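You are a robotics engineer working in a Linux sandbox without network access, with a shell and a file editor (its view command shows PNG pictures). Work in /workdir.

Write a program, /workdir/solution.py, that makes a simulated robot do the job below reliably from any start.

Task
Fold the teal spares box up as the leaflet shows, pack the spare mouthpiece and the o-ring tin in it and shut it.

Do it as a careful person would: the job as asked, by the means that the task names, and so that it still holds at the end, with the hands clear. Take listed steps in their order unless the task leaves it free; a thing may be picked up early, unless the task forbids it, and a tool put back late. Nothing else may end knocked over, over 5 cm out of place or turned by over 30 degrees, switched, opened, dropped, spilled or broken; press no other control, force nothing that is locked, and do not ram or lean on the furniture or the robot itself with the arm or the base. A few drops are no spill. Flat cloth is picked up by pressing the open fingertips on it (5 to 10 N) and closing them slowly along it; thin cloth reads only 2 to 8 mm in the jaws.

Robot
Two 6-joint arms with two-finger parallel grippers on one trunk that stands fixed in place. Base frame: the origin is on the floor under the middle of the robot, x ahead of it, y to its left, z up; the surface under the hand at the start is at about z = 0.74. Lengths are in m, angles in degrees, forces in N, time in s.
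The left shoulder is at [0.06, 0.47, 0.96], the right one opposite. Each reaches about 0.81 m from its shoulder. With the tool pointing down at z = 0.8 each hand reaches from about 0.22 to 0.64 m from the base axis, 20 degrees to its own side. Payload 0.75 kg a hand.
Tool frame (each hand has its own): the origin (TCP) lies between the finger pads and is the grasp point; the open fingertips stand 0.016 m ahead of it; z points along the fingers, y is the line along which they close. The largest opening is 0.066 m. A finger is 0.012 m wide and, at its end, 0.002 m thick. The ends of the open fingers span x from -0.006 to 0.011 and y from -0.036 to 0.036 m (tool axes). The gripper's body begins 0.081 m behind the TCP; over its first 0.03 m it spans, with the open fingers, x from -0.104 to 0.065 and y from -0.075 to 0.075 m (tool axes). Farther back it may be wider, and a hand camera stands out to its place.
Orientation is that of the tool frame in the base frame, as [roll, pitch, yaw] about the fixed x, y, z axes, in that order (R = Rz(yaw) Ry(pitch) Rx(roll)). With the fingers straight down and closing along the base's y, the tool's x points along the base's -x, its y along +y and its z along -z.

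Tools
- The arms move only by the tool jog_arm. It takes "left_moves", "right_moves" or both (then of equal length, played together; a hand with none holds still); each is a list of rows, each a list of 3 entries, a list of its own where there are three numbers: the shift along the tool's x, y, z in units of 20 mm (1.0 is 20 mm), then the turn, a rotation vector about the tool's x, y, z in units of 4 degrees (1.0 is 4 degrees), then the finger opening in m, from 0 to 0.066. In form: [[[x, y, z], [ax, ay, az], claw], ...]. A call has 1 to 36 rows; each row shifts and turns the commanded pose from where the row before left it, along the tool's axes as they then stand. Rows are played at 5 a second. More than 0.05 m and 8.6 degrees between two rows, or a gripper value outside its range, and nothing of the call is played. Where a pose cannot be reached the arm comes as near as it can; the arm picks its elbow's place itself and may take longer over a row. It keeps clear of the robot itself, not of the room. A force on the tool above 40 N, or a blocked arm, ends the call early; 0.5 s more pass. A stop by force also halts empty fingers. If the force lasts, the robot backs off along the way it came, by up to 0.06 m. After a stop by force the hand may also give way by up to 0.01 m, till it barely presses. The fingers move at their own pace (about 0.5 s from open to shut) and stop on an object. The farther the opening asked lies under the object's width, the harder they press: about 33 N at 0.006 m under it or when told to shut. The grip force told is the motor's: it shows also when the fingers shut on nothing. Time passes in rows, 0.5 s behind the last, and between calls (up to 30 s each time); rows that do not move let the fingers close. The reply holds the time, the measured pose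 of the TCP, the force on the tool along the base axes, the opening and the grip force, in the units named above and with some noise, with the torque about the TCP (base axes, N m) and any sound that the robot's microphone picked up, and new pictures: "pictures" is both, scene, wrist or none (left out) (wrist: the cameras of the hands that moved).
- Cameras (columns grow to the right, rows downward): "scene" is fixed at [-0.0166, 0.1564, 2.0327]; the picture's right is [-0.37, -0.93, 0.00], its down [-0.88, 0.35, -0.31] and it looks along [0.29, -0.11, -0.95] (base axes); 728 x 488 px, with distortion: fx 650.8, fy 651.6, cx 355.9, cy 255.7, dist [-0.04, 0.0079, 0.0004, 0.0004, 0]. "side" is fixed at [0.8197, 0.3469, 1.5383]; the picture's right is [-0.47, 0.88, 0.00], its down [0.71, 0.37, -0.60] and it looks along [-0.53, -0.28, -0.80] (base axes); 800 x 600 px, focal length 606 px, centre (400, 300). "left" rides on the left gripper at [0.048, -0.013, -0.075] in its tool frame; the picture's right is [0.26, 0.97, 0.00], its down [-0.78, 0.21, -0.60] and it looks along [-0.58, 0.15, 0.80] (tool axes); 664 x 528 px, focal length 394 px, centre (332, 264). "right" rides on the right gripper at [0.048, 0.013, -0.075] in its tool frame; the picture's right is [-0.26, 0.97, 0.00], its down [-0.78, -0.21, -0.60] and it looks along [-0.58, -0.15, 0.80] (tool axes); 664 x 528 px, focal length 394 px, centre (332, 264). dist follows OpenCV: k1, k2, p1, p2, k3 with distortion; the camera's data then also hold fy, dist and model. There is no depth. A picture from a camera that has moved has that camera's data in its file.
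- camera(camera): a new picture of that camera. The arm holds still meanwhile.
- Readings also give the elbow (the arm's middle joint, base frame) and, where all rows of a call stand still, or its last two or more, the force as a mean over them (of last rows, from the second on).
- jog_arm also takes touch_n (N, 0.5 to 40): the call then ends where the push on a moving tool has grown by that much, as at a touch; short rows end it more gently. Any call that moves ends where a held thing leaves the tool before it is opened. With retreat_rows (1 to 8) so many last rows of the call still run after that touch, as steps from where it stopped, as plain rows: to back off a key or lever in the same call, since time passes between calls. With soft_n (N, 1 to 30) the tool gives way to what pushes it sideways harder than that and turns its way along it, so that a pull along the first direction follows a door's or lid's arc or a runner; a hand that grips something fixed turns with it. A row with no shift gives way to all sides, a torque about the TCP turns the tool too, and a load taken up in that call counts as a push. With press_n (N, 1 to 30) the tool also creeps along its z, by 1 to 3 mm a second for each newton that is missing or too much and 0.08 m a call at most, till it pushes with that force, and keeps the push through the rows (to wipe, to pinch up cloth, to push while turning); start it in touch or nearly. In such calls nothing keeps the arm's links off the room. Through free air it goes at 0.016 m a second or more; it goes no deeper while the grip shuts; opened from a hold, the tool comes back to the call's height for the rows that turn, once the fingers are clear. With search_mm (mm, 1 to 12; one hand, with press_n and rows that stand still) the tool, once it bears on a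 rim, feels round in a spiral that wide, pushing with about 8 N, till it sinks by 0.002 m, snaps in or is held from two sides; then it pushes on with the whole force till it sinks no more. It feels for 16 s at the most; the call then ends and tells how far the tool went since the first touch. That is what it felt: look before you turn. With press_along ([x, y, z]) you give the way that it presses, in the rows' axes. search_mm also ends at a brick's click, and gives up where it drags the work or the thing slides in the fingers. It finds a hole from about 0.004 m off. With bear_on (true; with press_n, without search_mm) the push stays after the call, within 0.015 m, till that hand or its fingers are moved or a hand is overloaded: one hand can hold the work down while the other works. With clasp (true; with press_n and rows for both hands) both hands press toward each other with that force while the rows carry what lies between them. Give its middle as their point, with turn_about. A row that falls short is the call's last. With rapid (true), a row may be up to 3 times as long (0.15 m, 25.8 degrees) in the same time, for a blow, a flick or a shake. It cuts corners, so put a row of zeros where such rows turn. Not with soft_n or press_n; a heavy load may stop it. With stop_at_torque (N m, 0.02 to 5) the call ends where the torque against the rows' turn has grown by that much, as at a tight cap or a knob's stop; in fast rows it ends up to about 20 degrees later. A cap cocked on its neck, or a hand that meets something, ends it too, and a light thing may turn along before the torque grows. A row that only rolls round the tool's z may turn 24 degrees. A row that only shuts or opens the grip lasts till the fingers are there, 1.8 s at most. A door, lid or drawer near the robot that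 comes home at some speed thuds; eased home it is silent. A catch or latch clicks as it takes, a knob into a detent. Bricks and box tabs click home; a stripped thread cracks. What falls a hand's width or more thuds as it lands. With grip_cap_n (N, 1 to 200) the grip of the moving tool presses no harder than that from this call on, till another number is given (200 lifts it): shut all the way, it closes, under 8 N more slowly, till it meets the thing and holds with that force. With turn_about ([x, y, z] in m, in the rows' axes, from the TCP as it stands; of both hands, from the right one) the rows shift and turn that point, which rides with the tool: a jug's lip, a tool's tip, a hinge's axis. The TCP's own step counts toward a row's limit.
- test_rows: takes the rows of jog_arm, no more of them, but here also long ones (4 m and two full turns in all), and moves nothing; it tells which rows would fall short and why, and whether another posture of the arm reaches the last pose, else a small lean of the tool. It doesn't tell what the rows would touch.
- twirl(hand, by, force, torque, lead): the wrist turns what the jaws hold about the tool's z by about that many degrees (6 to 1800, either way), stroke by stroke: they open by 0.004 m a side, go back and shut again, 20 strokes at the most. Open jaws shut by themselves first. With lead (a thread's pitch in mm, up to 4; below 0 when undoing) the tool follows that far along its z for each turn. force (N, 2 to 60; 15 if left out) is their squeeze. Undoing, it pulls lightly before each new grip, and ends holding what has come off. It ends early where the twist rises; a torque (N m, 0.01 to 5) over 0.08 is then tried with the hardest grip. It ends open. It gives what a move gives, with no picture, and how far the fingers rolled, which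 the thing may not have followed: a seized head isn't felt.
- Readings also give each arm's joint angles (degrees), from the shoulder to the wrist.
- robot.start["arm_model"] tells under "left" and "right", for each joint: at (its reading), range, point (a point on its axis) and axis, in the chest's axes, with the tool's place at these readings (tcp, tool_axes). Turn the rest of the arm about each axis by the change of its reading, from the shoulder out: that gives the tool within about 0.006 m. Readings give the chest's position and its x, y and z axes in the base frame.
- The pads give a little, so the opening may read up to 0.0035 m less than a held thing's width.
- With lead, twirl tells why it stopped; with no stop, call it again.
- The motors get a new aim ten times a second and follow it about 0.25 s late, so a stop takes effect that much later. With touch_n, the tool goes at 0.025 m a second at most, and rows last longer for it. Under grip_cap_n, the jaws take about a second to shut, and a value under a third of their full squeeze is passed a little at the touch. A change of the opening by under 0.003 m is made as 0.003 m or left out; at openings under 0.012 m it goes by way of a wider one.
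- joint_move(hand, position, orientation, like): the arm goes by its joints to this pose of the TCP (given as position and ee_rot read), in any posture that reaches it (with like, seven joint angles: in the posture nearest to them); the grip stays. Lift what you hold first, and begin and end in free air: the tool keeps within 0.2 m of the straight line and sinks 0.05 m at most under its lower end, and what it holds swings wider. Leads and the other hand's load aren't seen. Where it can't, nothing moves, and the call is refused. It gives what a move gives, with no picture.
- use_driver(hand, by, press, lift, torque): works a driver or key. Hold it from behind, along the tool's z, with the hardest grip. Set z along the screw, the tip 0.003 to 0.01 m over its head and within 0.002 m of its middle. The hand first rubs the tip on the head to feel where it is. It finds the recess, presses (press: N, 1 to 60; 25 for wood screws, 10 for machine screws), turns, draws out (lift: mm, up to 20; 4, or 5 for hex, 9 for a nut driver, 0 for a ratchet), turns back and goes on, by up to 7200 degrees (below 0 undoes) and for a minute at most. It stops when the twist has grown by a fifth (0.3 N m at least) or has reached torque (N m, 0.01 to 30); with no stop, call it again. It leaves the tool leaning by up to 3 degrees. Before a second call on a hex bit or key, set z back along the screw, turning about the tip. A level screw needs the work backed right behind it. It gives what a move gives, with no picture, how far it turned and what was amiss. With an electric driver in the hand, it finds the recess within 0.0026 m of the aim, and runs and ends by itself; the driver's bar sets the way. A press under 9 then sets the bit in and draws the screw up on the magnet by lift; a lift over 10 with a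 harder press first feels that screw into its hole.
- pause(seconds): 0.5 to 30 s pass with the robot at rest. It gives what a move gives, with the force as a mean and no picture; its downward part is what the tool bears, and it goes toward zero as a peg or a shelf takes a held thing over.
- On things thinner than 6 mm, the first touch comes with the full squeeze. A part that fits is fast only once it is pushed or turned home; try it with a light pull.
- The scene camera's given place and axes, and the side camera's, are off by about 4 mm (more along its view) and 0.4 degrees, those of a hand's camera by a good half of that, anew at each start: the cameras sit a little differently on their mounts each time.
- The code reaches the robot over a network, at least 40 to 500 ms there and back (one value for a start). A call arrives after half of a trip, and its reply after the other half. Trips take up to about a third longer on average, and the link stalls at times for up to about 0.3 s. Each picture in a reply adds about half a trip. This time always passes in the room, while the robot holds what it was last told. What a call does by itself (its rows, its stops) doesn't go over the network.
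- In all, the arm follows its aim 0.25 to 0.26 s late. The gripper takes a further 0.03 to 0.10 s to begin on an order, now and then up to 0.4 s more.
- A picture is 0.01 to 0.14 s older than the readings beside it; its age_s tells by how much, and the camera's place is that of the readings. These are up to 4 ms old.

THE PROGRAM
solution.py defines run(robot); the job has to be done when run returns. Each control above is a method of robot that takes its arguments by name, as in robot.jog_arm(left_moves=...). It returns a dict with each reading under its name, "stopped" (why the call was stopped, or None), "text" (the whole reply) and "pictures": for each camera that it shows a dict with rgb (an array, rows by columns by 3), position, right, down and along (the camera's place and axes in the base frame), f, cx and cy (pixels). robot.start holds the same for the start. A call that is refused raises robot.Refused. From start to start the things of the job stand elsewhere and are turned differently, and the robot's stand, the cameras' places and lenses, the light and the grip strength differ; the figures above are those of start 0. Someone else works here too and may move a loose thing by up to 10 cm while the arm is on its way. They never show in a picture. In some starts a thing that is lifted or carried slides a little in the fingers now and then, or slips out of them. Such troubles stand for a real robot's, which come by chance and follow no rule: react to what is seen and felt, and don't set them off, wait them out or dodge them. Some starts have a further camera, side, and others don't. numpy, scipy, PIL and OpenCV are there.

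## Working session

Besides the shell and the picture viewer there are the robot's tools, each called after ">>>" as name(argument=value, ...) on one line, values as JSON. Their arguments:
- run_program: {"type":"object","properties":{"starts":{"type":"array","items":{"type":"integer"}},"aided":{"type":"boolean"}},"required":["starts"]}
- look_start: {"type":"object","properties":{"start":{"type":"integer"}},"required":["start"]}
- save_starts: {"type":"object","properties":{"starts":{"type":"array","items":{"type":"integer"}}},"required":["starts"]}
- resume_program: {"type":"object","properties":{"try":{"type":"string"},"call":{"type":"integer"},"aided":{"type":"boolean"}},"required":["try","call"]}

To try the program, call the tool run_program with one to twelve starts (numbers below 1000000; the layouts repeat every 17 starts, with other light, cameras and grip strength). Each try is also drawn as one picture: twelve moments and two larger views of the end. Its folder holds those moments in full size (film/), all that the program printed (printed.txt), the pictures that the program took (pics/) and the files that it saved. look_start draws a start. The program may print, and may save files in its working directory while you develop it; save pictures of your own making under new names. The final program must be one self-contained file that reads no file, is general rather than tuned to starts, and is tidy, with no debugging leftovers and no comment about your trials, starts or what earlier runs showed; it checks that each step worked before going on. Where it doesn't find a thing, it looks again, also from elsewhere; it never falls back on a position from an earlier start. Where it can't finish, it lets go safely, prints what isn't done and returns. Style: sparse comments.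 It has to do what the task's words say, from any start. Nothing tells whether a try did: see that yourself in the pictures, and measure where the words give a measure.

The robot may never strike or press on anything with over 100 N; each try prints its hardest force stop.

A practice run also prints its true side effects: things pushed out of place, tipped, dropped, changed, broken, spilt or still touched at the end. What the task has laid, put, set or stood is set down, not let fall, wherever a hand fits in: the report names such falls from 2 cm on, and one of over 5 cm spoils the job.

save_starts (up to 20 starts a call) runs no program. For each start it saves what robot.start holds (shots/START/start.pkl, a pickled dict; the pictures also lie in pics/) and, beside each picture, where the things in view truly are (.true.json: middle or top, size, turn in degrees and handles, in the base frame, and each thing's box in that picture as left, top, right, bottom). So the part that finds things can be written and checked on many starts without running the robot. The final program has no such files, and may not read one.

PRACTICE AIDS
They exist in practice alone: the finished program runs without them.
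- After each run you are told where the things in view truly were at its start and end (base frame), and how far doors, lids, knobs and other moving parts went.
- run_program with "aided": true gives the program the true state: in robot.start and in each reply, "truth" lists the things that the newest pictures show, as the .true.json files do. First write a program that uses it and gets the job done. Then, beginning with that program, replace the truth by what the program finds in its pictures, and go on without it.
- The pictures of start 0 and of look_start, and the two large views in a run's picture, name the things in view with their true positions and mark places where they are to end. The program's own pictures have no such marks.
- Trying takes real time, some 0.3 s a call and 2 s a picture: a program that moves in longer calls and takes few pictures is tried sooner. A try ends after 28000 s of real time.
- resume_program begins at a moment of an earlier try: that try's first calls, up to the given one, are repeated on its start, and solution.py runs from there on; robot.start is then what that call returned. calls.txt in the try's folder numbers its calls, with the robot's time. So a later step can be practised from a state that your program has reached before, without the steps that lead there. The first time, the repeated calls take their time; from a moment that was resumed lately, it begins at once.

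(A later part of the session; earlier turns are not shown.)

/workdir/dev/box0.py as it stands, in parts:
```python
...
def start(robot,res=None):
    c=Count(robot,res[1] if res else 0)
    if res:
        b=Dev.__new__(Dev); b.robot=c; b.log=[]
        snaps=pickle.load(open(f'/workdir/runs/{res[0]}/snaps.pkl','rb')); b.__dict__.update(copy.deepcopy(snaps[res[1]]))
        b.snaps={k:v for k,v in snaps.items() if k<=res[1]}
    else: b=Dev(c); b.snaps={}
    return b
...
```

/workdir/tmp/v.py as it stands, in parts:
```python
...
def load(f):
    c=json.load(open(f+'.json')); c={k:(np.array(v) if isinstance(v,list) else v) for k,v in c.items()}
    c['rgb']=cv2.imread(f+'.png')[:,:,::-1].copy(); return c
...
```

```bash
cd /workdir; cat dev/model.py; cat dev/devkit.py; cat dev/g0.py; cat dev/f3.py; cat mk.sh
```

```text
# ---------------------------------------------------------------- the box
# Box frame: u across the box, v toward the lid, w up from the table. Names end in the sign of u.

CARD = 1.6
Panel = namedtuple('Panel', 'parent pivot axis outline')


def make_panels():
    def strip(near, v0, far, v1):
        return [(-near, v0), (near, v0), (far, v1), (-far, v1)]

    flat = {'base': (None, (0, 0), X, strip(81, -59.6, 81, 59.6)),
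            'front': ('base', (0, -59.6), -X, strip(79.4, -59.6, 79.4, -113.7)),
            'top': ('front', (0, -113.7), -X, strip(78.6, -113.7, 78.6, -118.3)),
            'inner': ('top', (0, -118.3), -X, strip(78.6, -118.3, 75.7, -171.5)),
            'back': ('base', (0, 59.6), X, strip(79.4, 59.6, 79.4, 113.7)),
            'lid': ('back', (0, 113.7), X, strip(77.5, 113.7, 77.5, 225.5)),
            'flap': ('lid', (0, 225.5), X, strip(73, 225.5, 61.4, 271.7))}
    outlines = {'side': [(81, -58), (135, -58), (135, 58), (81, 58)],
                'front ear': [(82.5, -57.2), (133.5, -57.2), (133.5, -97.5), (123.5, -117.8), (82.5, -117.8)],
                'back ear': [(82.5, 57.2), (133.5, 57.2), (133.5, 95.4), (123.5, 115.4), (82.5, 115.4)],
                'wing': [(77.5, 118), (87.9, 120.2), (100.4, 130), (112.9, 147.3), (124.3, 169.4),
                         (124.3, 202), (77.5, 220.7)]}
    for s in (1, -1):
        hinges = {'side': ('base', (81 * s, 0), -s * Y), 'front ear': (named('side', s), (0, -57.2), -X),
                  'back ear': (named('side', s), (0, 57.2), X), 'wing': ('lid', (77.5 * s, 0), -s * Y)}
        for part, hinge in hinges.items():
            flat[named(part, s)] = hinge + ([(s * u, v) for u, v in outlines[part]],)
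    panels = {}
    for name, (parent, pivot, axis, outline) in flat.items():
        outline = np.array(outline, float)
        if cv2.contourArea(outline.astype(np.float32), oriented=True) < 0:
            outline = outline[::-1]
        panels[name] = Panel(parent, np.r_[pivot, 0.0], axis, np.c_[outline, np.zeros(len(outline))])
    return panels


def named(part, s):
    return part + ('+' if s > 0 else '-')


def spin(vector):
    return cv2.Rodrigues(np.radians(np.asarray(vector, float)))[0]


PANELS = make_panels()
HINGES = list(PANELS)[1:]
SHAPE = 3 + len(HINGES)


def placements(shape):
    """Each panel's rotation and shift, from the box's x, y, yaw and hinge angles."""
    placed = {'base': (spin(Z * shape[2]), np.array([shape[0], shape[1], TABLE + CARD / 2]))}
    for name, angle in zip(HINGES, shape[3:]):
        panel = PANELS[name]
        R, t = placed[panel.parent]
        fold = spin(panel.axis * angle)
        placed[name] = R @ fold, t + R @ (panel.pivot - fold @ panel.pivot)
    return np.array([R for R, _ in placed.values()]), np.array([t for _, t in placed.values()])


def rim_points(spacing=4.0):
    owner, points, ways = [], [], []
    for i, panel in enumerate(PANELS.values()):
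        for a, b in zip(panel.outline, np.roll(panel.outline, -1, 0)):
            n = int(np.linalg.norm(b - a) / spacing)
            for t in (np.arange(n) + 0.5) / max(n, 1):
                owner.append(i), points.append(a + t * (b - a)), ways.append(unit(b - a))
    return np.array(owner), np.array(points), np.array(ways)


RIM_OWNER, RIM, RIM_WAY = rim_points()


def first_hit(placed, origin, rays):
    """How far along each ray the box is met (inf where it is missed), and on which panel."""
    depth = np.full((len(PANELS), len(rays)), np.inf)
    for i, (panel, R, t) in enumerate(zip(PANELS.values(), *placed)):
        o, d = (origin - t) @ R, rays @ R
        s = -o[2] / np.where(abs(d[:, 2]) < 1e-9, 1e-9, d[:, 2])
        at = o + s[:, None] * d
        inward = np.cross(Z, np.roll(panel.outline, -1, 0) - panel.outline)
        inside = (at @ inward.T >= (inward * panel.outline).sum(1)).all(1) & (s > 0)
        depth[i, inside] = s[inside]
    return depth.min(0), depth.argmin(0)


# ---------------------------------------------------------------- seeing

class Picture:
    def __init__(self, name, data):
        self.name, self.rgb = name, np.ascontiguousarray(data['rgb'])
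        self.position = 1000 * np.array(data['position'])
        self.axes = Rotation.from_matrix(np.c_[data['right'], data['down'], data['along']]).as_matrix()
        self.K = np.array([[data['f'], 0, data['cx']], [0, data.get('fy', data['f']), data['cy']], [0, 0, 1.0]])
        self.dist = np.array(data.get('dist', np.zeros(5)), float)
        colour = self.rgb.astype(np.float32)
        self.red, cyan = colour[..., 0], colour[..., 1:].mean(2)
        self.teal = (cyan - self.red) / (cyan + 20)
        self.light = colour.max(2)

    def project(self, camera, points):
        q = (points - camera[0]) @ camera[1]
        x, y = (q[..., i] / np.maximum(q[..., 2], 1.0) for i in (0, 1))
        k1, k2, p1, p2, k3 = self.dist
        r2 = np.minimum(x * x + y * y, 2.0)
        k = 1 + r2 * (k1 + r2 * (k2 + r2 * k3))
        x, y = x * k + 2 * p1 * x * y + p2 * (r2 + 2 * x * x), y * k + p1 * (r2 + 2 * y * y) + 2 * p2 * x * y
        return np.stack([x, y], -1) * np.diag(self.K)[:2] + self.K[:2, 2]

    def rays(self, camera, pixels):
        flat = cv2.undistortPoints(np.asarray(pixels, float).reshape(-1, 1, 2), self.K, self.dist)[:, 0]
        return np.c_[flat, np.ones(len(flat))] @ camera[1].T

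    @staticmethod
    def sample(plane, pixels):
        return map_coordinates(plane, [pixels[..., 1] - 0.5, pixels[..., 0] - 0.5], order=1, cval=np.nan)

    def teal_edges(self, pixels, normals, reach):
        """Where the teal ends along each outward normal; dark things may be hiding it and don't count."""
        steps = np.arange(-np.ceil(reach.max()) - 3, np.ceil(reach.max()) + 3.1, 0.5)
        line = pixels[:, None] + steps[None, :, None] * normals[:, None]
        teal, light, red = (self.sample(plane, line) for plane in (self.teal, self.light, self.red))
        dark = 0.25 * np.median(self.light[self.teal > 0.25]) + 10
        drop = np.nan_to_num(teal[:, :-12] - teal[:, 12:])
        drop[(light[:, 12:] < 1.8 * dark) | (teal[:, 12:] > 0.15) | (light[:, :-12] < dark)] = 0
        drop[abs(steps[6:-6]) > reach[:, None]] = 0
        best = (drop * (1 - 0.3 * abs(steps[6:-6]) / reach[:, None])).argmax(1)
        window = best[:, None] + np.arange(13)
        rise = np.clip(np.diff(np.nan_to_num(np.take_along_axis(red, window, 1))), 0, None) ** 2
        offset = (rise * (steps[window[:, :-1]] + 0.25)).sum(1) / (rise.sum(1) + 1e-9)
        return offset, drop.max(1) > 0.2


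class Tracker:
    """One Gaussian estimate of the box's shape and the errors of the arms and cameras, fed by the box's outline."""

    def __init__(self, motion):
        self.motion = motion
        spread = [5.0, 5.0, 2.0] + [0.3] * len(HINGES)
        self.errors, self.mounts, self.carried = {}, {}, {}
        for hand, arm in motion.arms.items():
            self.errors[hand] = slice(len(spread), len(spread) + 12)
            spread += [1.0, 0.7, 0.7, 3.0, 3.0, 3.0] + [2.5] * 3 + [4.0] * 3
            start = Picture(hand, motion.robot.start['pictures'][hand])
            self.carried[hand] = (start.position - arm.read.p) @ arm.read.R, arm.read.R.T @ start.axes
        for name in HANDS + ('scene', 'side'):
            self.mounts[name] = slice(len(spread), len(spread) + 6)
            spread += list(np.array([3.0, 3.0, 5.0, 0.4, 0.4, 0.4]) * (0.4 if name in HANDS else 1))
        self.x, self.cov = np.zeros(len(spread)), np.diag(np.square(spread))
        for hand, arm in motion.arms.items():
            arm.error = self.x[self.errors[hand]]

    def __getitem__(self, hinge):
        return self.x[3 + HINGES.index(hinge)]

    def loosen(self, index, spread, value=None):
        if value is not None:
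            self.x[index] = value
            self.cov[index, :] = self.cov[:, index] = 0
        self.cov[index, index] += spread ** 2

    def expect(self, hinge, angle, spread):
        self.loosen(3 + HINGES.index(hinge), spread, angle)

    def shaken(self, shift, yaw):
        for index, spread in enumerate((shift, shift, yaw)):
            self.loosen(index, spread)

    def camera(self, picture, x=None):
        x = self.x if x is None else x
        p, R = picture.position, picture.axes
        if picture.name in HANDS:
            arm, (offset, axes) = self.motion.arms[picture.name], self.carried[picture.name]
            p, R = arm.true_pose(arm.inverse(p - R @ axes.T @ offset, R @ axes.T), x[self.errors[picture.name]])
            p, R = p + R @ offset, R @ axes
        mount = x[self.mounts[picture.name]]
        return p + R @ mount[:3], R @ spin(mount[3:])

    def outline(self, picture, camera, shape):
        """The rim points that stand against the background, with their pixels and outward normals."""
        R, t = placed = placements(shape)
        R, t = R[RIM_OWNER], t[RIM_OWNER]
        points = np.einsum('nij,nj->ni', R, RIM) + t
        pixels = picture.project(camera, points)
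        size = picture.red.shape[::-1]
        keep = np.flatnonzero(((points - camera[0]) @ camera[1][:, 2] > 25) & (abs(pixels / size - 0.5) < 0.5).all(1))
        if len(keep) == 0:
            return keep, np.zeros((0, 3)), np.zeros((0, 2)), np.zeros((0, 2))
        R, points, pixels = R[keep], points[keep], pixels[keep]
        way = picture.project(camera, points + 0.1 * np.einsum('nij,nj->ni', R, RIM_WAY[keep])) - pixels
        normals = np.c_[way[:, 1], -way[:, 0]] / (np.linalg.norm(way, axis=1)[:, None] + 1e-9)
        scale = np.maximum(3.0 * picture.K[0, 0] / ((points - camera[0]) @ camera[1][:, 2]), 3.0)[:, None]
        covered = [np.isfinite(first_hit(placed, camera[0], picture.rays(camera, pixels + k * scale * normals))[0])
                   for k in (-1, -0.3, 0.3, 1)]
        normals[covered[3]] *= -1
        clear = (covered[0] == covered[1]) & (covered[2] == covered[3]) & (covered[0] != covered[3])
        out = ((picture.project(camera, points + R[:, :, 2] * CARD / 2) - pixels) * normals).sum(1)
        local = RIM[keep] + np.outer(np.sign(out), Z) * CARD / 2
        return RIM_OWNER[keep][clear], local[clear], (pixels + abs(out)[:, None] * normals)[clear], normals[clear]

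    def linearise(self, picture, x, wobble):
        def view(x, wobble):
            p, R = self.camera(picture, x)
            return p + R @ wobble[:3], R @ spin(wobble[3:])

        def points(shape):
            R, t = placements(shape)
            return np.einsum('nij,nj->ni', R[owner], local) + t[owner]

        camera = view(x, wobble)
        owner, local, pixels, normals = self.outline(picture, camera, x[:SHAPE])
        J, world, eps = np.zeros((len(owner), len(x) + 6)), points(x[:SHAPE]), 0.01
        here = picture.project(camera, world)
        index = np.arange(len(x) + 6)
        for i in np.r_[:SHAPE, index[self.errors.get(picture.name, slice(0))], index[self.mounts[picture.name]],
                       index[-6:]]:
            z = np.r_[x, wobble] + eps * (index == i)
            there = (picture.project(camera, points(z[:SHAPE])) if i < SHAPE
                     else picture.project(view(z[:-6], z[-6:]), world))
            J[:, i] = ((there - here) * normals).sum(1) / eps
        return owner, pixels, normals, J

    def update(self, pictures):
        """Fits the estimate to the pictures; returns for each panel how many rim points agree and how many don't."""
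        n = len(self.x)
        wobbles = np.concatenate([[0.5] * 3 + [0.15] * 3 if p.name in HANDS else [0.2] * 3 + [0.02] * 3
                                  for p in pictures])
        prior = np.diag(np.r_[np.zeros(n), wobbles ** 2])
        prior[:n, :n] = self.cov
        stiffness, mean = np.linalg.inv(prior), np.r_[self.x, np.zeros(len(wobbles))]
        z = mean.copy()
        for limit in (60, 40, 25, 15, 10, 6, 4, 3):
            rows, misses, reaches, owners = [np.zeros((0, len(z)))], [[]], [[]], [[]]
            for k, picture in enumerate(pictures):
                own = np.r_[:n, n + 6 * k:n + 6 * k + 6]
                owner, pixels, normals, J = self.linearise(picture, z[:n], z[own[n:]])
                if len(owner) == 0 or not (picture.teal > 0.25).any():
                    continue
                reach = np.clip(3 * np.sqrt(((J @ prior[np.ix_(own, own)]) * J).sum(1)) + 2, 3, limit)
                miss, found = picture.teal_edges(pixels, normals, reach)
                rows.append(np.zeros((found.sum(), len(z))))
                rows[-1][:, own] = J[found]
                misses.append(miss[found]), reaches.append(reach[found]), owners.append(owner[found])
            J, miss, reach, owner = map(np.concatenate, (rows, misses, reaches, owners))
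            step, noise = np.zeros(len(z)), np.maximum(reach / 4, 0.8)
            for _ in range(4):
                weight = 1 / (noise ** 2 + (miss - J @ step) ** 2) * (noise / (noise + abs(miss - J @ step) / 2))
                total = stiffness + (J.T * weight) @ J
                step = np.linalg.solve(total, J.T @ (weight * miss) + stiffness @ (mean - z))
            z += step
        self.x[:], self.cov = z[:n], np.linalg.inv(total)[:n, :n]
        for arm in self.motion.arms.values():
            arm.goal = Pose(*arm.true_pose(arm.joints), *arm.goal[2:])
        self.fit = len(miss), np.median(abs(miss - J @ step)) if len(miss) else 9
        agree = abs(miss - J @ step) < 1.2
        return dict(zip(PANELS, np.bincount(owner[agree].astype(int), minlength=len(PANELS))))


# ======== development only
import pickle, copy, os
np.set_printoptions(precision=1, suppress=True, linewidth=200)
TN={'front':'front wall','top':'wall top','inner':'inner wall','back':'back wall','lid':'lid','flap':'lid flap'}
for _s,_n in(('+','right'),('-','left')):
    TN.update({'side'+_s:_n+' side','front ear'+_s:_n+' front ear','back ear'+_s:_n+' back ear','wing'+_s:_n+' lid wing'})
SH={'front':'FW','top':'WT','inner':'IW','back':'BW','lid':'LID','flap':'FL','side+':'S+','side-':'S-','front ear+':'F+','front ear-':'F-','back ear+':'B+','back ear-':'B-','wing+':'W+','wing-':'W-'}
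PIV={'front':(0,-59.6),'back':(0,59.6),'side-':(-81,0),'side+':(81,0),'lid':(0,113.7),'flap':(0,225.5),'top':(0,-113.7),'inner':(0,-118.3),'wing-':(-77.5,170.1),'wing+':(77.5,170.1)}
def things(r):
    t=r.get('truth') or []
    if isinstance(t,dict): t=t['things']
    return {x['name'].replace('teal spares box','').strip():x for x in t}
def true_shape(T,old):
    s=np.array(old,float)
    for i,h in enumerate(HINGES):
        if TN[h] in T: s[3+i]=T[TN[h]]['now']
    if '' in T:
        R,t=placements(np.r_[0,0,0,s[3:]]);A=[[0,0,0]];B=[T['']['centre']];N=list(PANELS)
        for h,q in PIV.items():
            if TN[h] in T: k=N.index(h);A.append(R[k]@np.r_[q,0]+t[k]);B.append(T[TN[h]]['pivot'])
        A=np.array(A)[:,:2];B=np.array(B)[:,:2]*1000;A0=A-A.mean(0);B0=B-B.mean(0);y0=T['']['yaw']
        s[2]=np.degrees(np.arctan2((A0[:,0]*B0[:,1]-A0[:,1]*B0[:,0]).sum()+2e3*sin(y0),(A0*B0).sum()+2e3*cos(y0)))
        s[:2]=B.mean(0)-turn(Z,s[2])[:2,:2]@A.mean(0)
    return s
def show(s):
    return '[%.1f %.1f %.1f] '%tuple(s[:3])+' '.join('%s%.0f'%(SH[h],a) for h,a in zip(HINGES,s[3:]) if abs(a)>0.7)
class Count:
    def __init__(s,robot,n=0): s._r=robot; s.n=n; s.start=robot.start; s.Refused=robot.Refused
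    def __getattr__(s,k):
        if k.startswith('_'): raise AttributeError(k)
        f=getattr(s._r,k)
        def g(**kw):
            s.n+=1; r=f(**kw)
            for l in r['text'].split('\n'):
                if k!='test_rows' and k!='camera' and not l.startswith(('time_s','left_','right_','chest','left joints','right joints','stop')): print('   TEXT',l[:200])
            return r
        return g
class Dev(Motion):
    def __init__(s,robot):
        super().__init__(robot); s.eye=Tracker(s); s.true=true_shape(things(robot.start),np.zeros(SHAPE)); s.snaps={}; s.sync()
    def sync(s):
        for i in range(SHAPE): s.eye.loosen(i,0.4 if i<2 else 0.15 if i==2 else 0.4,s.true[i])
    def see(s,cam='side',tag='',fit=False):
        r=s.robot.camera(camera=cam); s.T=things(r); s.true=true_shape(s.T,s.true); s.sync(); pic=Picture(cam,r['pictures'][cam])
        b=s.T.get('',{}); extra=' TILT%s z%.0f'%(b['tilt'],b['centre'][2]*1000) if b and (b['tilt'] or b['centre'][2]>0.7415) else ''
        if fit:
            s.eye.update([pic]); extra+=' fit %d %.2f'%s.eye.fit
        if tag is not None: print('#%d'%s.robot.n,tag,show(s.true)+extra)
        return pic
    def W(s,pose):
        Q=turn(Z,s.true[2]); return Pose(np.r_[s.true[:2],TABLE]+Q@pose.p,Q@pose.R,pose.gap,Q@pose.push)
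    def go(s,step=25.,rows=1,**ways):
        return s.move(step,rows,**{h:s.W(w) if isinstance(w,Pose) else [s.W(p) for p in w] for h,w in ways.items()})
    def fly(s,**t): return s.swing(**{h:s.W(p) for h,p in t.items()})
    def at(s,h,finger=0,across=4.2):
        a=s.arms[h];p=a.here();Q=turn(Z,s.true[2])
        return '%s tip %s off %s F %s o%.1f'%(h[0],Q.T@(p.p+p.R@[across,finger*p.gap/2,16]-np.r_[s.true[:2],TABLE]),Q.T@(p.p-a.goal.p),np.round(Q.T@a.force).astype(int),p.gap)
    def mark(s,tag=''):
        rb,sn,rp=s.robot,s.snaps,s.reply; s.robot=s.snaps=None; s.reply={k:v for k,v in rp.items() if k not in('pictures','truth')}
        sn[rb.n]=dict(arms={h:copy.deepcopy(a.__dict__) for h,a in s.arms.items()},x=s.eye.x.copy(),cov=s.eye.cov.copy(),carried=s.eye.carried,true=s.true.copy())
        for d in sn[rb.n]['arms'].values():
            for k in('goal','read'): d[k]=tuple(d[k])
        s.robot,s.snaps=rb,sn; pickle.dump(sn,open('snaps.pkl','wb')); print('MARK',tag,rb.n)
def begin(robot,res=None):
    if not res: return Dev(Count(robot))
    sn=pickle.load(open(f'/workdir/runs/{res[0]}/snaps.pkl','rb'));d=sn[res[1]]
    st=int(res[0].split('start')[1]); c=Count(robot,res[1]); c.start=pickle.load(open('/workdir/shots/0/start.pkl','rb'))
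    b=Dev(c); b.snaps={k:v for k,v in sn.items() if k<=res[1]}; b.true=d['true']; b.eye.x[:]=d['x']; b.eye.cov=d['cov']; b.eye.carried=d['carried']
    for h,a in b.arms.items():
        e=a.error; a.__dict__.update(d['arms'][h]); a.error=e; a.goal=Pose(*a.goal); a.read=Pose(*a.read)
    return b
def run(robot):
    try: main(robot)
    except Failed as e: print('FAILED',e)
SIDE={'left':1,'right':-1}
CORNER=9.3
def survey(b):
    for h,s in SIDE.items(): b.place(h,b.W(tip([0,s*200,200],aim(-90*s,55),OPEN)))
    b.see('scene',None,True)
    for h,s in SIDE.items():
        for p,R in [([0,s*80,150],aim(-90*s,55)),([70,s*40,70],aim(-90*s,50,-10*s)),([-60,s*40,70],aim(-90*s,50,10*s)),([0,s*60,90],aim(-90*s,40,-90*s)),([0,s*60,90],aim(-90*s,85,-90*s))]:
            b.fly(**{h:tip(p,R,OPEN)}); b.see(h,None,True)
        b.fly(**{h:tip([0,s*150,120],aim(-90*s,55),OPEN)})
def drag(b,target,mu=0.4,N=6):
    P=lambda h,w,f=(0,0,0):tip([0,SIDE[h]*100,CARD+w],aim(-90*SIDE[h],55),0,0,CORNER,f)
    b.fly(**{h:P(h,30) for h in HANDS}); b.go(**{h:[P(h,4),P(h,-1),P(h,-1,(0,0,-N))] for h in HANDS},step=8)
    a=b.true[:3].copy(); n=int(max(np.linalg.norm(target[:2]-a[:2])/6,abs(target[2]-a[2])/2))+1; way={h:[] for h in HANDS}
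    for t in np.arange(1,n+1)/n:
        b.true[:3]=a+t*(target-a)
        for h in HANDS:
            p=b.W(P(h,-1,(0,0,-N))); d=p.p-(way[h][-1].p if way[h] else b.arms[h].goal.p); way[h].append(p._replace(push=p.push+mu*N*unit(d)))
    b.move(**way); b.see('side','dragged '+b.at('left',0,CORNER)+b.at('right',0,CORNER))
    b.go(**{h:[P(h,-1),P(h,30)] for h in HANDS}); b.see('side','dragged')
def park(b):
    b.fly(**{h:tip([0,s*110,130],aim(-90*s,55),OPEN) for h,s in SIDE.items()})
def side(b,s,F=5,top=138,dwell=0,up=32):
    R=turn(Y,10*s)@aim(90,50); n=named('side',s)
    H=lambda w,f=(0,0,0):tip([-35*s,0,CARD+w],aim(-90,50),0,0,CORNER,f)
    P=lambda u,w,f=(0,0,0),gap=OPEN:tip([s*u,0,w],R,gap,-s,CORNER,f)
    def arc(a,r,pre=0,lift=0,gap=OPEN): return P(81+r*cos(a),r*sin(a)-1,(-s*(pre*cos(a)+lift*sin(a)),0,lift*cos(a)-pre*sin(a)),gap)
    b.fly(right=tip([s*145,-60,100],R,OPEN,-s)); b.go(right=P(145,40),left=H(30))
    for k in range(3):
        b.go(right=[P(143,15),P(140,3)],left=H(3)); b.go(right=[P(139,-1.5),P(135,-1.5),P(135,-1.5,(-s*F,0,0))],left=[H(-1),H(-1,(0,0,-12)),H(-1,(s*F*.7,0,-12))],step=3)
        b.go(right=[arc(a,54,F,1+a/20) for a in np.linspace(0,up,5)[1:]]); b.see('side','   lift '+b.at('right',-s,CORNER))
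        b.go(right=[P(135,32),P(145,25)],left=H(-1,(0,0,-12))); b.see('side',None)
        if b.eye[n]>2.5: break
    b.go(right=[P(143,10),P(141,2)])
    b.go(right=[P(139,-.5)]+[P(79+54*cos(a),54*sin(a)-np.interp(a,[10,60],[10,12]),(-s*2,0,1.5*(a>10))) for a in range(10,71,12)]+[arc(a,42,0,2,np.interp(a,[80,110],[66,35])) for a in np.linspace(84,top,6)]); b.see('side','   top '+b.at('right',-s,CORNER))
    if dwell: b.robot.pause(seconds=dwell)
    b.go(right=[arc(115,42,gap=45),arc(90,42,gap=66),P(100,42),P(100,90)]); b.go(left=[H(-1),H(70)]); park(b); b.see('side','rest')

def ear(b,s,e,top=150,dwell=0,w=18,r=42):
    # e=-1 front, +1 back
    h,o=('right','left') if e<0 else ('left','right'); n=named('front ear' if e<0 else 'back ear',s)
    H=lambda w,f=(0,0,0):tip([0,-e*90,CARD+w],aim(e*90,55),0,0,CORNER,f)
    def P(a,r=r,w=w,f=0):
        R=aim(-e*(90+s*np.interp(a,[0,150],[30,-40])),52)
        return tip([s*(83-r*sin(a)),e*(57.2+r*cos(a)),w],R,0,0,4.2,(-s*f*cos(a),-e*f*sin(a),0))
    b.fly(**{h:P(-25,w=85),o:H(30)}); b.go(**{h:P(-25),o:[H(3)]}); b.go(**{o:[H(-1),H(-1,(0,0,-14))]},step=4)
    b.go(**{h:[P(a,f=np.interp(a,[0,150],[.3,1.3])) for a in np.linspace(-15,top-7,15)]}); b.see('side',None)
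    if dwell: b.robot.pause(seconds=dwell)
    b.go(**{h:[P(a) for a in np.linspace(top-20,55,7)]+[P(55,w=85)]}); b.go(**{o:[H(-1),H(40)]}); b.see('side',n)
def e2(a): return np.array([0,-cos(a),sin(a)])
def front(b,F=4):
    H=lambda w,f=(0,0,0):tip([0,40,CARD+w],aim(-90,48),0,0,CORNER,f)
    R=aim(90,78,90)
    P=lambda v,w,f=(0,0,0):tip([0,v,w],R,OPEN,-1,4.2,f)
    b.fly(right=P(-182,50),left=H(80))
    for k in range(3):
        b.go(right=[P(-180,15),P(-177,3)],left=H(3)); b.go(right=[P(-176,-1.5),P(-171.5,-1.5),P(-171.5,-1.5,(0,F,0))],left=[H(-1),H(-1,(0,0,-12)),H(-1,(0,-F*.7,-12))],step=3); print(b.at('right',-1))
        b.go(right=[P(-116-55.5*cos(a),55.5*sin(a)-1,-F*e2(a)+(0.5+a/60)*e2(a+90)) for a in np.linspace(0,55,7)[1:]]); b.see('side','   lift '+b.at('right',-1))
        b.go(right=[P(-165,52),P(-182,45)],left=H(-1,(0,0,-12))); b.see('side',None)
        if b.eye['top']+b.eye['inner']>8: break
def roll(b):
    H=lambda w,f=(0,0,0):tip([0,40,CARD+w],aim(-90,48),0,0,CORNER,f)
    def U(f,be,r): return np.array([0,-59.6,.8])+54.1*e2(f)+4.6*e2(f+be/2)+r*e2(f+be)-1.2*e2(f+be+90)
    def one(f,be,r,dip,gap,F=0): return tip(U(f,be,r),aim(90,dip,90),gap,1,4.2,F*e2(f+be+90))
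    def two(f,be,r,rl,F=0):
        u=U(f,be,r); l=np.array([0,-59.6,.8])+rl*e2(f)-1.2*e2(f+90); d=u-l
        return tip(u,aim(90,np.degrees(np.arctan2(d[1],d[2])),90),np.linalg.norm(d),1,4.2,(0,F,-F))
    T=lambda v,w,dip,gap=0,f=(0,0,0):tip([0,v,w],aim(90,dip,90),gap,-1,4.2,f)
    b.go(right=[T(-190,40,45),T(-180,4,45)])
    b.go(right=[T(-165,3,45),T(-158,26,42),T(-146,48,40),T(-128,70,38),T(-100,85,38),T(-75,90,38)],step=10); b.see('side','   high '+b.at('right',1))
    b.go(right=[T(-120,75,38),T(-150,40,38)]); b.see('side','   rest')
    L=lambda f,r:(np.array([0,-59.6,.8])+r*e2(f)-1.5*e2(f+90))[1:]
    b.go(right=[T(-125,28,33),T(-100,30,30),T(*L(60,42),25,0,(0,1,.5)),T(*L(72,42),18,0,(0,2,.5)),T(*L(83,42),14,0,(0,2.5,0))],step=10); b.see('side','   up '+b.at('right',-1))
    b.go(right=T(*L(83,42),14,60,(0,2.5,0)),rows=4); b.see('side','   open '+b.at('right',-1)); b.mark('open')
    for f,be,r,rl in((83,50,43,42),(84,70,40,42),(85,90,37,41),(87,110,35,38),(89,130,34,35),(90,150,33,30),(91,168,33,24)):
        b.go(right=two(f,be,r,rl,1),step=6,rows=3); b.see('side','   %d '%be+b.at('right',1))
    g=tip([0,-57.3,22],aim(90,88,90),0,0,4.2,(0,0,-1)); b.go(right=g,rows=3); b.see('side','   shut '+b.at('right',1))
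    b.go(right=g._replace(gap=30),rows=2); b.see('side','   open '+b.at('right',1))
RES=('014_start0',31)
def main(robot):
    b=begin(robot,RES)
    for s in(1,-1): side(b,s,5,146,30)
    b.mark('sides')
    for e in(-1,1):
        for s in(1,-1): ear(b,s,e)
        park(b)
    b.mark('ears'); front(b); b.mark('front'); roll(b); b.mark('rolled')
cd /workdir; cat dev/arm.py dev/model.py dev/devkit.py dev/g0.py dev/$1.py > solution.py
```

View /workdir/start0/pics/000_side.png

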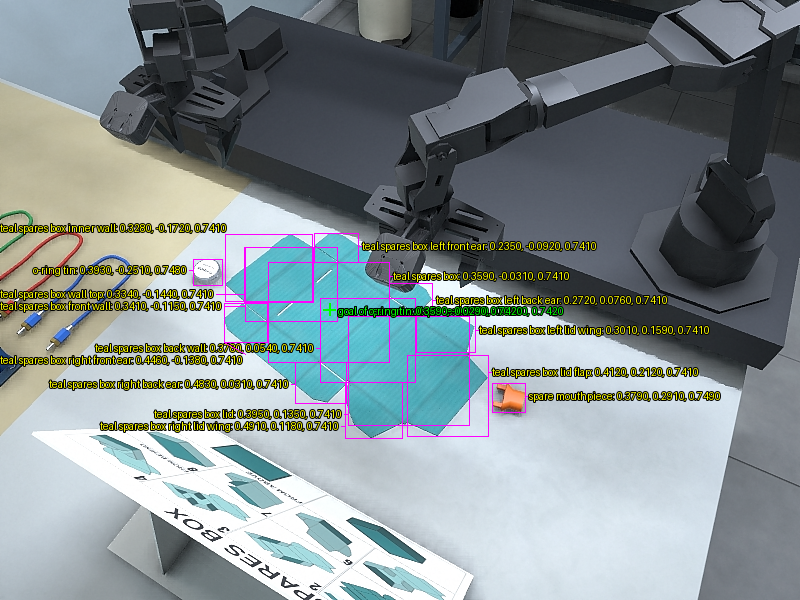

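```bash
cd /workdir; ls runs; ls runs/018_start0 runs/018_start0/pics | head -80; cat tmp/crop.py tmp/tile.py; cat start0/pics/000_scene.json; ls shots/0 shots/0/pics; cat shots/0/pics/*side*.true.json | head -c 5000
```

```text
002_start0
003_start0
004_start0
005_start0
006_start0
007_start0
008_start0
009_start0
009_start14
009_start6
010_start0
011_start0
012_start0
013_start0
014_start0
015_start0
016_start0
017_start0
018_start0
runs/018_start0:
calls.txt
film
film.png
pics
printed.txt
snaps.pkl
solution.py

runs/018_start0/pics:
043_side.json
043_side.png
050_side.json
050_side.png
052_side.json
052_side.png
056_side.json
056_side.png
063_side.json
063_side.png
070_side.json
070_side.png
072_side.json
072_side.png
077_side.json
077_side.png
079_side.json
079_side.png
082_side.json
082_side.png
088_side.json
088_side.png
094_side.json
094_side.png
098_side.json
098_side.png
104_side.json
104_side.png
107_side.json
107_side.png
import sys,cv2,numpy as np,glob,json,os
# crop.py run cols scale ids...   (crops side/scene pictures round the box)
run=glob.glob('/workdir/runs/%s_*'%sys.argv[1])[0]; cols=int(sys.argv[2]); sc=float(sys.argv[3]); o=[]
for k in sys.argv[4:]:
    f=sorted(glob.glob(run+'/pics/*.png'))[int(k)] if k.lstrip('-').isdigit() else sorted(glob.glob(run+'/'+k))[0]
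    im=cv2.imread(f)
    if 'side' in f or 'scene' in f:
        c=json.load(open(f[:-4]+'.json')); q=(np.array([0.40,0.0,0.79])-c['position'])@np.c_[c['right'],c['down'],c['along']]
        x,y=int(c['f']*q[0]/q[2]+c['cx']),int(c['f']*q[1]/q[2]+c['cy']); r=int(c['f']*0.22/q[2])
        im=cv2.copyMakeBorder(im,300,300,300,300,0)[300+y-int(r*.8):300+y+int(r*.8),300+x-r:300+x+r]
    im=cv2.resize(im,(int(400*sc),int(320*sc)),interpolation=cv2.INTER_CUBIC); cv2.putText(im,os.path.basename(f)[:-4],(4,16),0,0.5,(0,0,255),1); o.append(im)
while len(o)%cols: o.append(o[0]*0)
cv2.imwrite('/workdir/tmp/a.png',np.vstack([np.hstack(o[i:i+cols]) for i in range(0,len(o),cols)]))
import sys,cv2,numpy as np,glob
# tile.py out cols width files...
out,cols,w=sys.argv[1],int(sys.argv[2]),int(sys.argv[3])
ims=[]
for f in sys.argv[4:]:
    im=cv2.imread(f); im=cv2.resize(im,(w,int(w*im.shape[0]/im.shape[1])),interpolation=cv2.INTER_AREA)
    cv2.putText(im,f.split('/')[-1][:-4],(4,18),0,0.6,(0,0,255),2); ims.append(im)
H=max(i.shape[0] for i in ims)
ims=[cv2.copyMakeBorder(i,0,H-i.shape[0],0,0,0) for i in ims]
while len(ims)%cols: ims.append(ims[0]*0)
cv2.imwrite(out,np.vstack([np.hstack(ims[i:i+cols]) for i in range(0,len(ims),cols)]))
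{"position": [-0.0166, 0.1564, 2.0327], "right": [-0.3695, -0.9292, 0.0], "down": [-0.8839, 0.3515, -0.3085], "along": [0.2867, -0.114, -0.9512], "f": 650.8, "cx": 355.9, "cy": 255.7, "fy": 651.6, "dist": [-0.04, 0.0079, 0.0004, 0.0004, 0], "model": "radial", "age_s": 0.083}shots/0:
pics
start.pkl

shots/0/pics:
000_left.json
000_left.png
000_left.true.json
000_right.json
000_right.png
000_right.true.json
000_scene.json
000_scene.png
000_scene.true.json
000_side.json
000_side.png
000_side.true.json
{"time_s": 0.0, "things": [{"name": "teal spares box", "centre": [0.359, -0.031, 0.741], "size": [0.162, 0.119, 0.002], "yaw": -12.0, "tilt": 0, "foot_top_z": [0.74, 0.742], "box": [268, 262, 389, 362]}, {"name": "spare mouthpiece", "centre": [0.379, 0.291, 0.749], "size": [0.044, 0.042, 0.018], "yaw": 10.0, "tilt": 0, "foot_top_z": [0.74, 0.758], "box": [492, 383, 525, 412]}, {"name": "teal spares box inside", "top": [0.359, -0.029, 0.742], "size": [0.136, 0.086], "yaw": -12.0}, {"name": "o-ring tin", "centre": [0.393, -0.251, 0.748], "size": [0.045, 0.045, 0.017], "yaw": -88.0, "tilt": 0, "foot_top_z": [0.74, 0.757], "box": [193, 259, 222, 285]}, {"name": "teal spares box lid", "centre": [0.395, 0.135, 0.741], "moves": "turns", "axis": [0.98, -0.21, 0.0], "pivot": [0.383, 0.08, 0.741], "now": -0.0, "shut_open": [90.0, 0.0], "box": [348, 316, 469, 425]}, {"name": "teal spares box lid flap", "centre": [0.412, 0.212, 0.741], "handles": [[0.416, 0.228, 0.741]], "moves": "turns", "axis": [0.98, -0.21, 0.0], "pivot": [0.407, 0.19, 0.741], "now": -0.0, "shut_open": [90.0, 0.0], "box": [407, 355, 488, 436]}, {"name": "teal spares box left lid wing", "centre": [0.301, 0.159, 0.741], "handles": [[0.285, 0.177, 0.741]], "moves": "turns", "axis": [0.21, 0.98, 0.0], "pivot": [0.32, 0.152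, 0.741], "now": 0.0, "shut_open": [90.0, 0.0], "box": [416, 312, 475, 352]}, {"name": "teal spares box back wall", "centre": [0.378, 0.054, 0.741], "moves": "turns", "axis": [0.98, -0.21, 0.0], "pivot": [0.372, 0.028, 0.741], "now": -0.0, "shut_open": [90.0, 0.0], "box": [320, 298, 415, 382]}, {"name": "teal spares box right lid wing", "centre": [0.491, 0.118, 0.741], "handles": [[0.513, 0.127, 0.741]], "moves": "turns", "axis": [-0.21, -0.98, 0.0], "pivot": [0.471, 0.119, 0.741], "now": 0.0, "shut_open": [90.0, 0.0], "box": [345, 382, 402, 438]}, {"name": "teal spares box inner wall", "centre": [0.328, -0.172, 0.741], "handles": [[0.324, -0.191, 0.741]], "moves": "turns", "axis": [-0.98, 0.21, 0.0], "pivot": [0.334, -0.146, 0.741], "now": -0.0, "shut_open": [90.0, 0.0], "box": [225, 234, 312, 301]}, {"name": "teal spares box wall top", "centre": [0.334, -0.144, 0.741], "moves": "turns", "axis": [-0.98, 0.21, 0.0], "pivot": [0.335, -0.141, 0.741], "now": -0.0, "shut_open": [90.0, 0.0], "box": [244, 247, 313, 302]}, {"name": "teal spares box left back ear", "centre": [0.272, 0.076, 0.741], "handles": [[0.288, 0.096, 0.741]], "moves": "turns", "axis": [0.98, -0.21, 0.0], "pivot": [0.265, 0.048, 0.741], "now": 0.0, "shut_open": [90.0, 0.0], "box": [389, 283, 432, 315]}, {"name": "teal spares box front wall", "centre": [0.341, -0.115, 0.741], "moves": "turns", "axis": [-0.98, 0.21, 0.0], "pivot": [0.346, -0.089, 0.741], "now": -0.0, "shut_open": [90.0, 0.0], "box": [245, 247, 337, 321]}, {"name": "teal spares box right front ear", "centre": [0.446, -0.138, 0.741], "handles": [[0.437, -0.159, 0.741]], "moves": "turns", "axis": [-0.98, 0.21, 0.0], "pivot": [0.453, -0.109, 0.741], "now": -0.0, "shut_open": [90.0, 0.0], "box": [224, 303, 267, 342]}, {"name": "teal spares box right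 back ear", "centre": [0.483, 0.031, 0.741], "handles": [[0.483, 0.053, 0.741]], "moves": "turns", "axis": [0.98, -0.21, 0.0], "pivot": [0.477, 0.002, 0.741], "now": 0.0, "shut_open": [90.0, 0.0], "box": [295, 362, 346, 403]}, {"name": "teal spares box left front ear", "centre": [0.235, -0.092, 0.741], "handles": [[0.241, -0.117, 0.741]], "moves": "turns", "axis": [-0.98, 0.21, 0.0], "pivot": [0.241, -0.063, 0.741], "now": -0.0, "shut_open": [90.0, 0.0], "box": [314, 233, 358, 262]}]}
```

```bash
cd /workdir; cat runs/018_start0/printed.txt | cut -c1-260; sed -n 60,110p runs/018_start0/calls.txt | cut -c1-200; python3 -c "
import pickle
s=pickle.load(open('shots/0/start.pkl','rb'))
print(s.keys()); print(s['arm_model'])"
```

```text
#37    lift r tip [126.5  -0.1  27.3] off [-0.3 -0.2 -0.4] F [11  2  0] o65.9 [400.6 -22.5 -3.3] S+32
#42    top r tip [50.9 -0.8 21.8] off [ 4.9 -0.7 -0.9] F [5 3 4] o34.2 [400.4 -22.4 -3.2] S+145 F+-13 B+-13
#47 rest [399.7 -22.4 -3.3] S+88 F+-11 B+-11
#53    lift r tip [-103.4   -6.    29.6] off [23.  -7.7  2.1] F [ 0  0 -2] o65.9 [399.7 -22.6 -3.3] S+88 F+-11 B+-11 S-1
#59    lift r tip [-122.8    1.4   31.7] off [3.9 0.7 4.1] F [-6 -1  1] o65.9 [399.7 -22.2 -3.3] S+88 F+-11 B+-11 S-37
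#64    top r tip [-48.5   2.1  23.8] off [-2.6  2.1  1.2] F [-5 -4  6] o34.2 [399.8 -20.5 -3.8] S+88 F+-11 B+-11 S-143 F--9 B--9
#69 rest [399.4 -19.7 -3.7] S+88 F+-11 B+-11 S-143 F--7 B--7
MARK sides 69
#77 front ear+ [399.8 -19.9 -3.7] FW-1 WT1 S+78 F+76 B+-11 S-87 F--7 B--7
   TEXT right hand out of reach, approached as far as the arm can: row 1 (row 1: joint 6 at its end (1 is at the shoulder); short by 0.012 m and 1.0 degrees)
   TEXT right hand out of reach, approached as far as the arm can: row 4 (row 4: the arm would meet the robot's body; short by 0.005 m and 2.0 degrees)
#85 front ear- [399.8 -20.1 -3.7] WT1 S+78 F+76 B+-11 S-87 F--7 B--7
FAILED stopped in row 13 (right hand): the force on the tool passed its limit at 67 N (the readings are from after the stop); the commanded pose is now the measured one
60 124.1 s jog_arm
61 124.1 s camera
62 125.2 s jog_arm
63 128.6 s jog_arm
64 128.7 s camera
65 159.3 s pause
66 160.9 s jog_arm
67 162.7 s jog_arm
68 165.0 s jog_arm
69 165.1 s camera
70 168.6 s jog_arm
71 169.8 s jog_arm
72 171.1 s jog_arm
73 174.8 s jog_arm
74 174.9 s camera
75 177.7 s jog_arm
76 179.3 s jog_arm
77 179.4 s camera
78 186.9 s jog_arm
79 188.2 s jog_arm
80 189.6 s jog_arm
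81 190.4 s jog_arm
82 190.5 s camera
83 192.1 s jog_arm
84 193.7 s jog_arm
85 193.8 s camera
86 195.4 s jog_arm
87 198.6 s jog_arm
dict_keys(['stopped', 'text', 'time_s', 'left_position', 'left_ee_rot', 'left_wrist_force', 'left_torque', 'left_opening', 'left_grasp_force', 'left_joint angles', 'left_elbow', 'right_position', 'right_ee_rot', 'right_wrist_force', 'right_torque', 'right_opening', 'right_grasp_force', 'right_joint angles', 'right_elbow', 'chest position', 'chest axes', 'pictures', 'arm_model'])
{'left': {'at': [43.71, 20.07, 0.0, 77.82, 0.1, 83.41, 43.43], 'range': [[-175.0, 175.0], [-104.0, 70.0], [0.0, 0.0], [2.0, 178.0], [-175.0, 175.0], [-105.0, 126.0], [-175.0, 175.0]], 'point': [[0.06, 0.47, -0.048], [0.06, 0.47, 0.0], [0.06, 0.47, 0.0], [0.1748, 0.3602, 0.2614], [0.318, 0.2233, 0.2339], [0.3896, 0.1549, 0.2202], [0.3878, 0.1564, 0.1155]], 'axis': [[0.0, 0.0, -1.0], [0.691, 0.7229, 0.0], [0.0, 0.0, 0.0], [0.691, 0.7229, 0.0], [-0.716, 0.6845, 0.1372], [0.6908, 0.723, -0.0018], [0.0176, -0.0144, 0.9997]], 'slides': [False, False, False, False, False, False, False], 'tcp': [0.3862, 0.1577, 0.0205], 'tool_axes': [[-0.9999, 0.0038, 0.0168], [0.004, 0.9999, 0.0143], [-0.0168, 0.0144, -0.9998]]}, 'right': {'at': [41.52, 11.13, 0.0, 85.48, 0.01, 84.55, 41.21], 'range': [[-175.0, 175.0], [-104.0, 70.0], [0.0, 0.0], [2.0, 178.0], [-175.0, 175.0], [-105.0, 126.0], [-175.0, 175.0]], 'point': [[0.06, -0.47, -0.0481], [0.06, -0.47, 0.0], [0.06, -0.47, 0.0], [0.1471, -0.3929, 0.2829], [0.2959, -0.2611, 0.2598], [0.3702, -0.1953, 0.2483], [0.3686, -0.1967, 0.1436]], 'axis': [[0.0, 0.0, 1.0], [-0.6629, 0.7487, 0.0], [0.0, 0.0, 0.0], [-0.6629, 0.7487, 0.0], [0.7437, 0.6585, -0.1151], [-0.6629, 0.7487, 0.0002], [-0.0153, -0.0133, -0.9998]], 'slides': [False, False, False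, False, False, False, False], 'tcp': [0.3673, -0.1979, 0.0486], 'tool_axes': [[-0.9999, -0.0046, 0.0145], [-0.0048, 0.9999, -0.0132], [-0.0145, -0.0133, -0.9998]]}}
```

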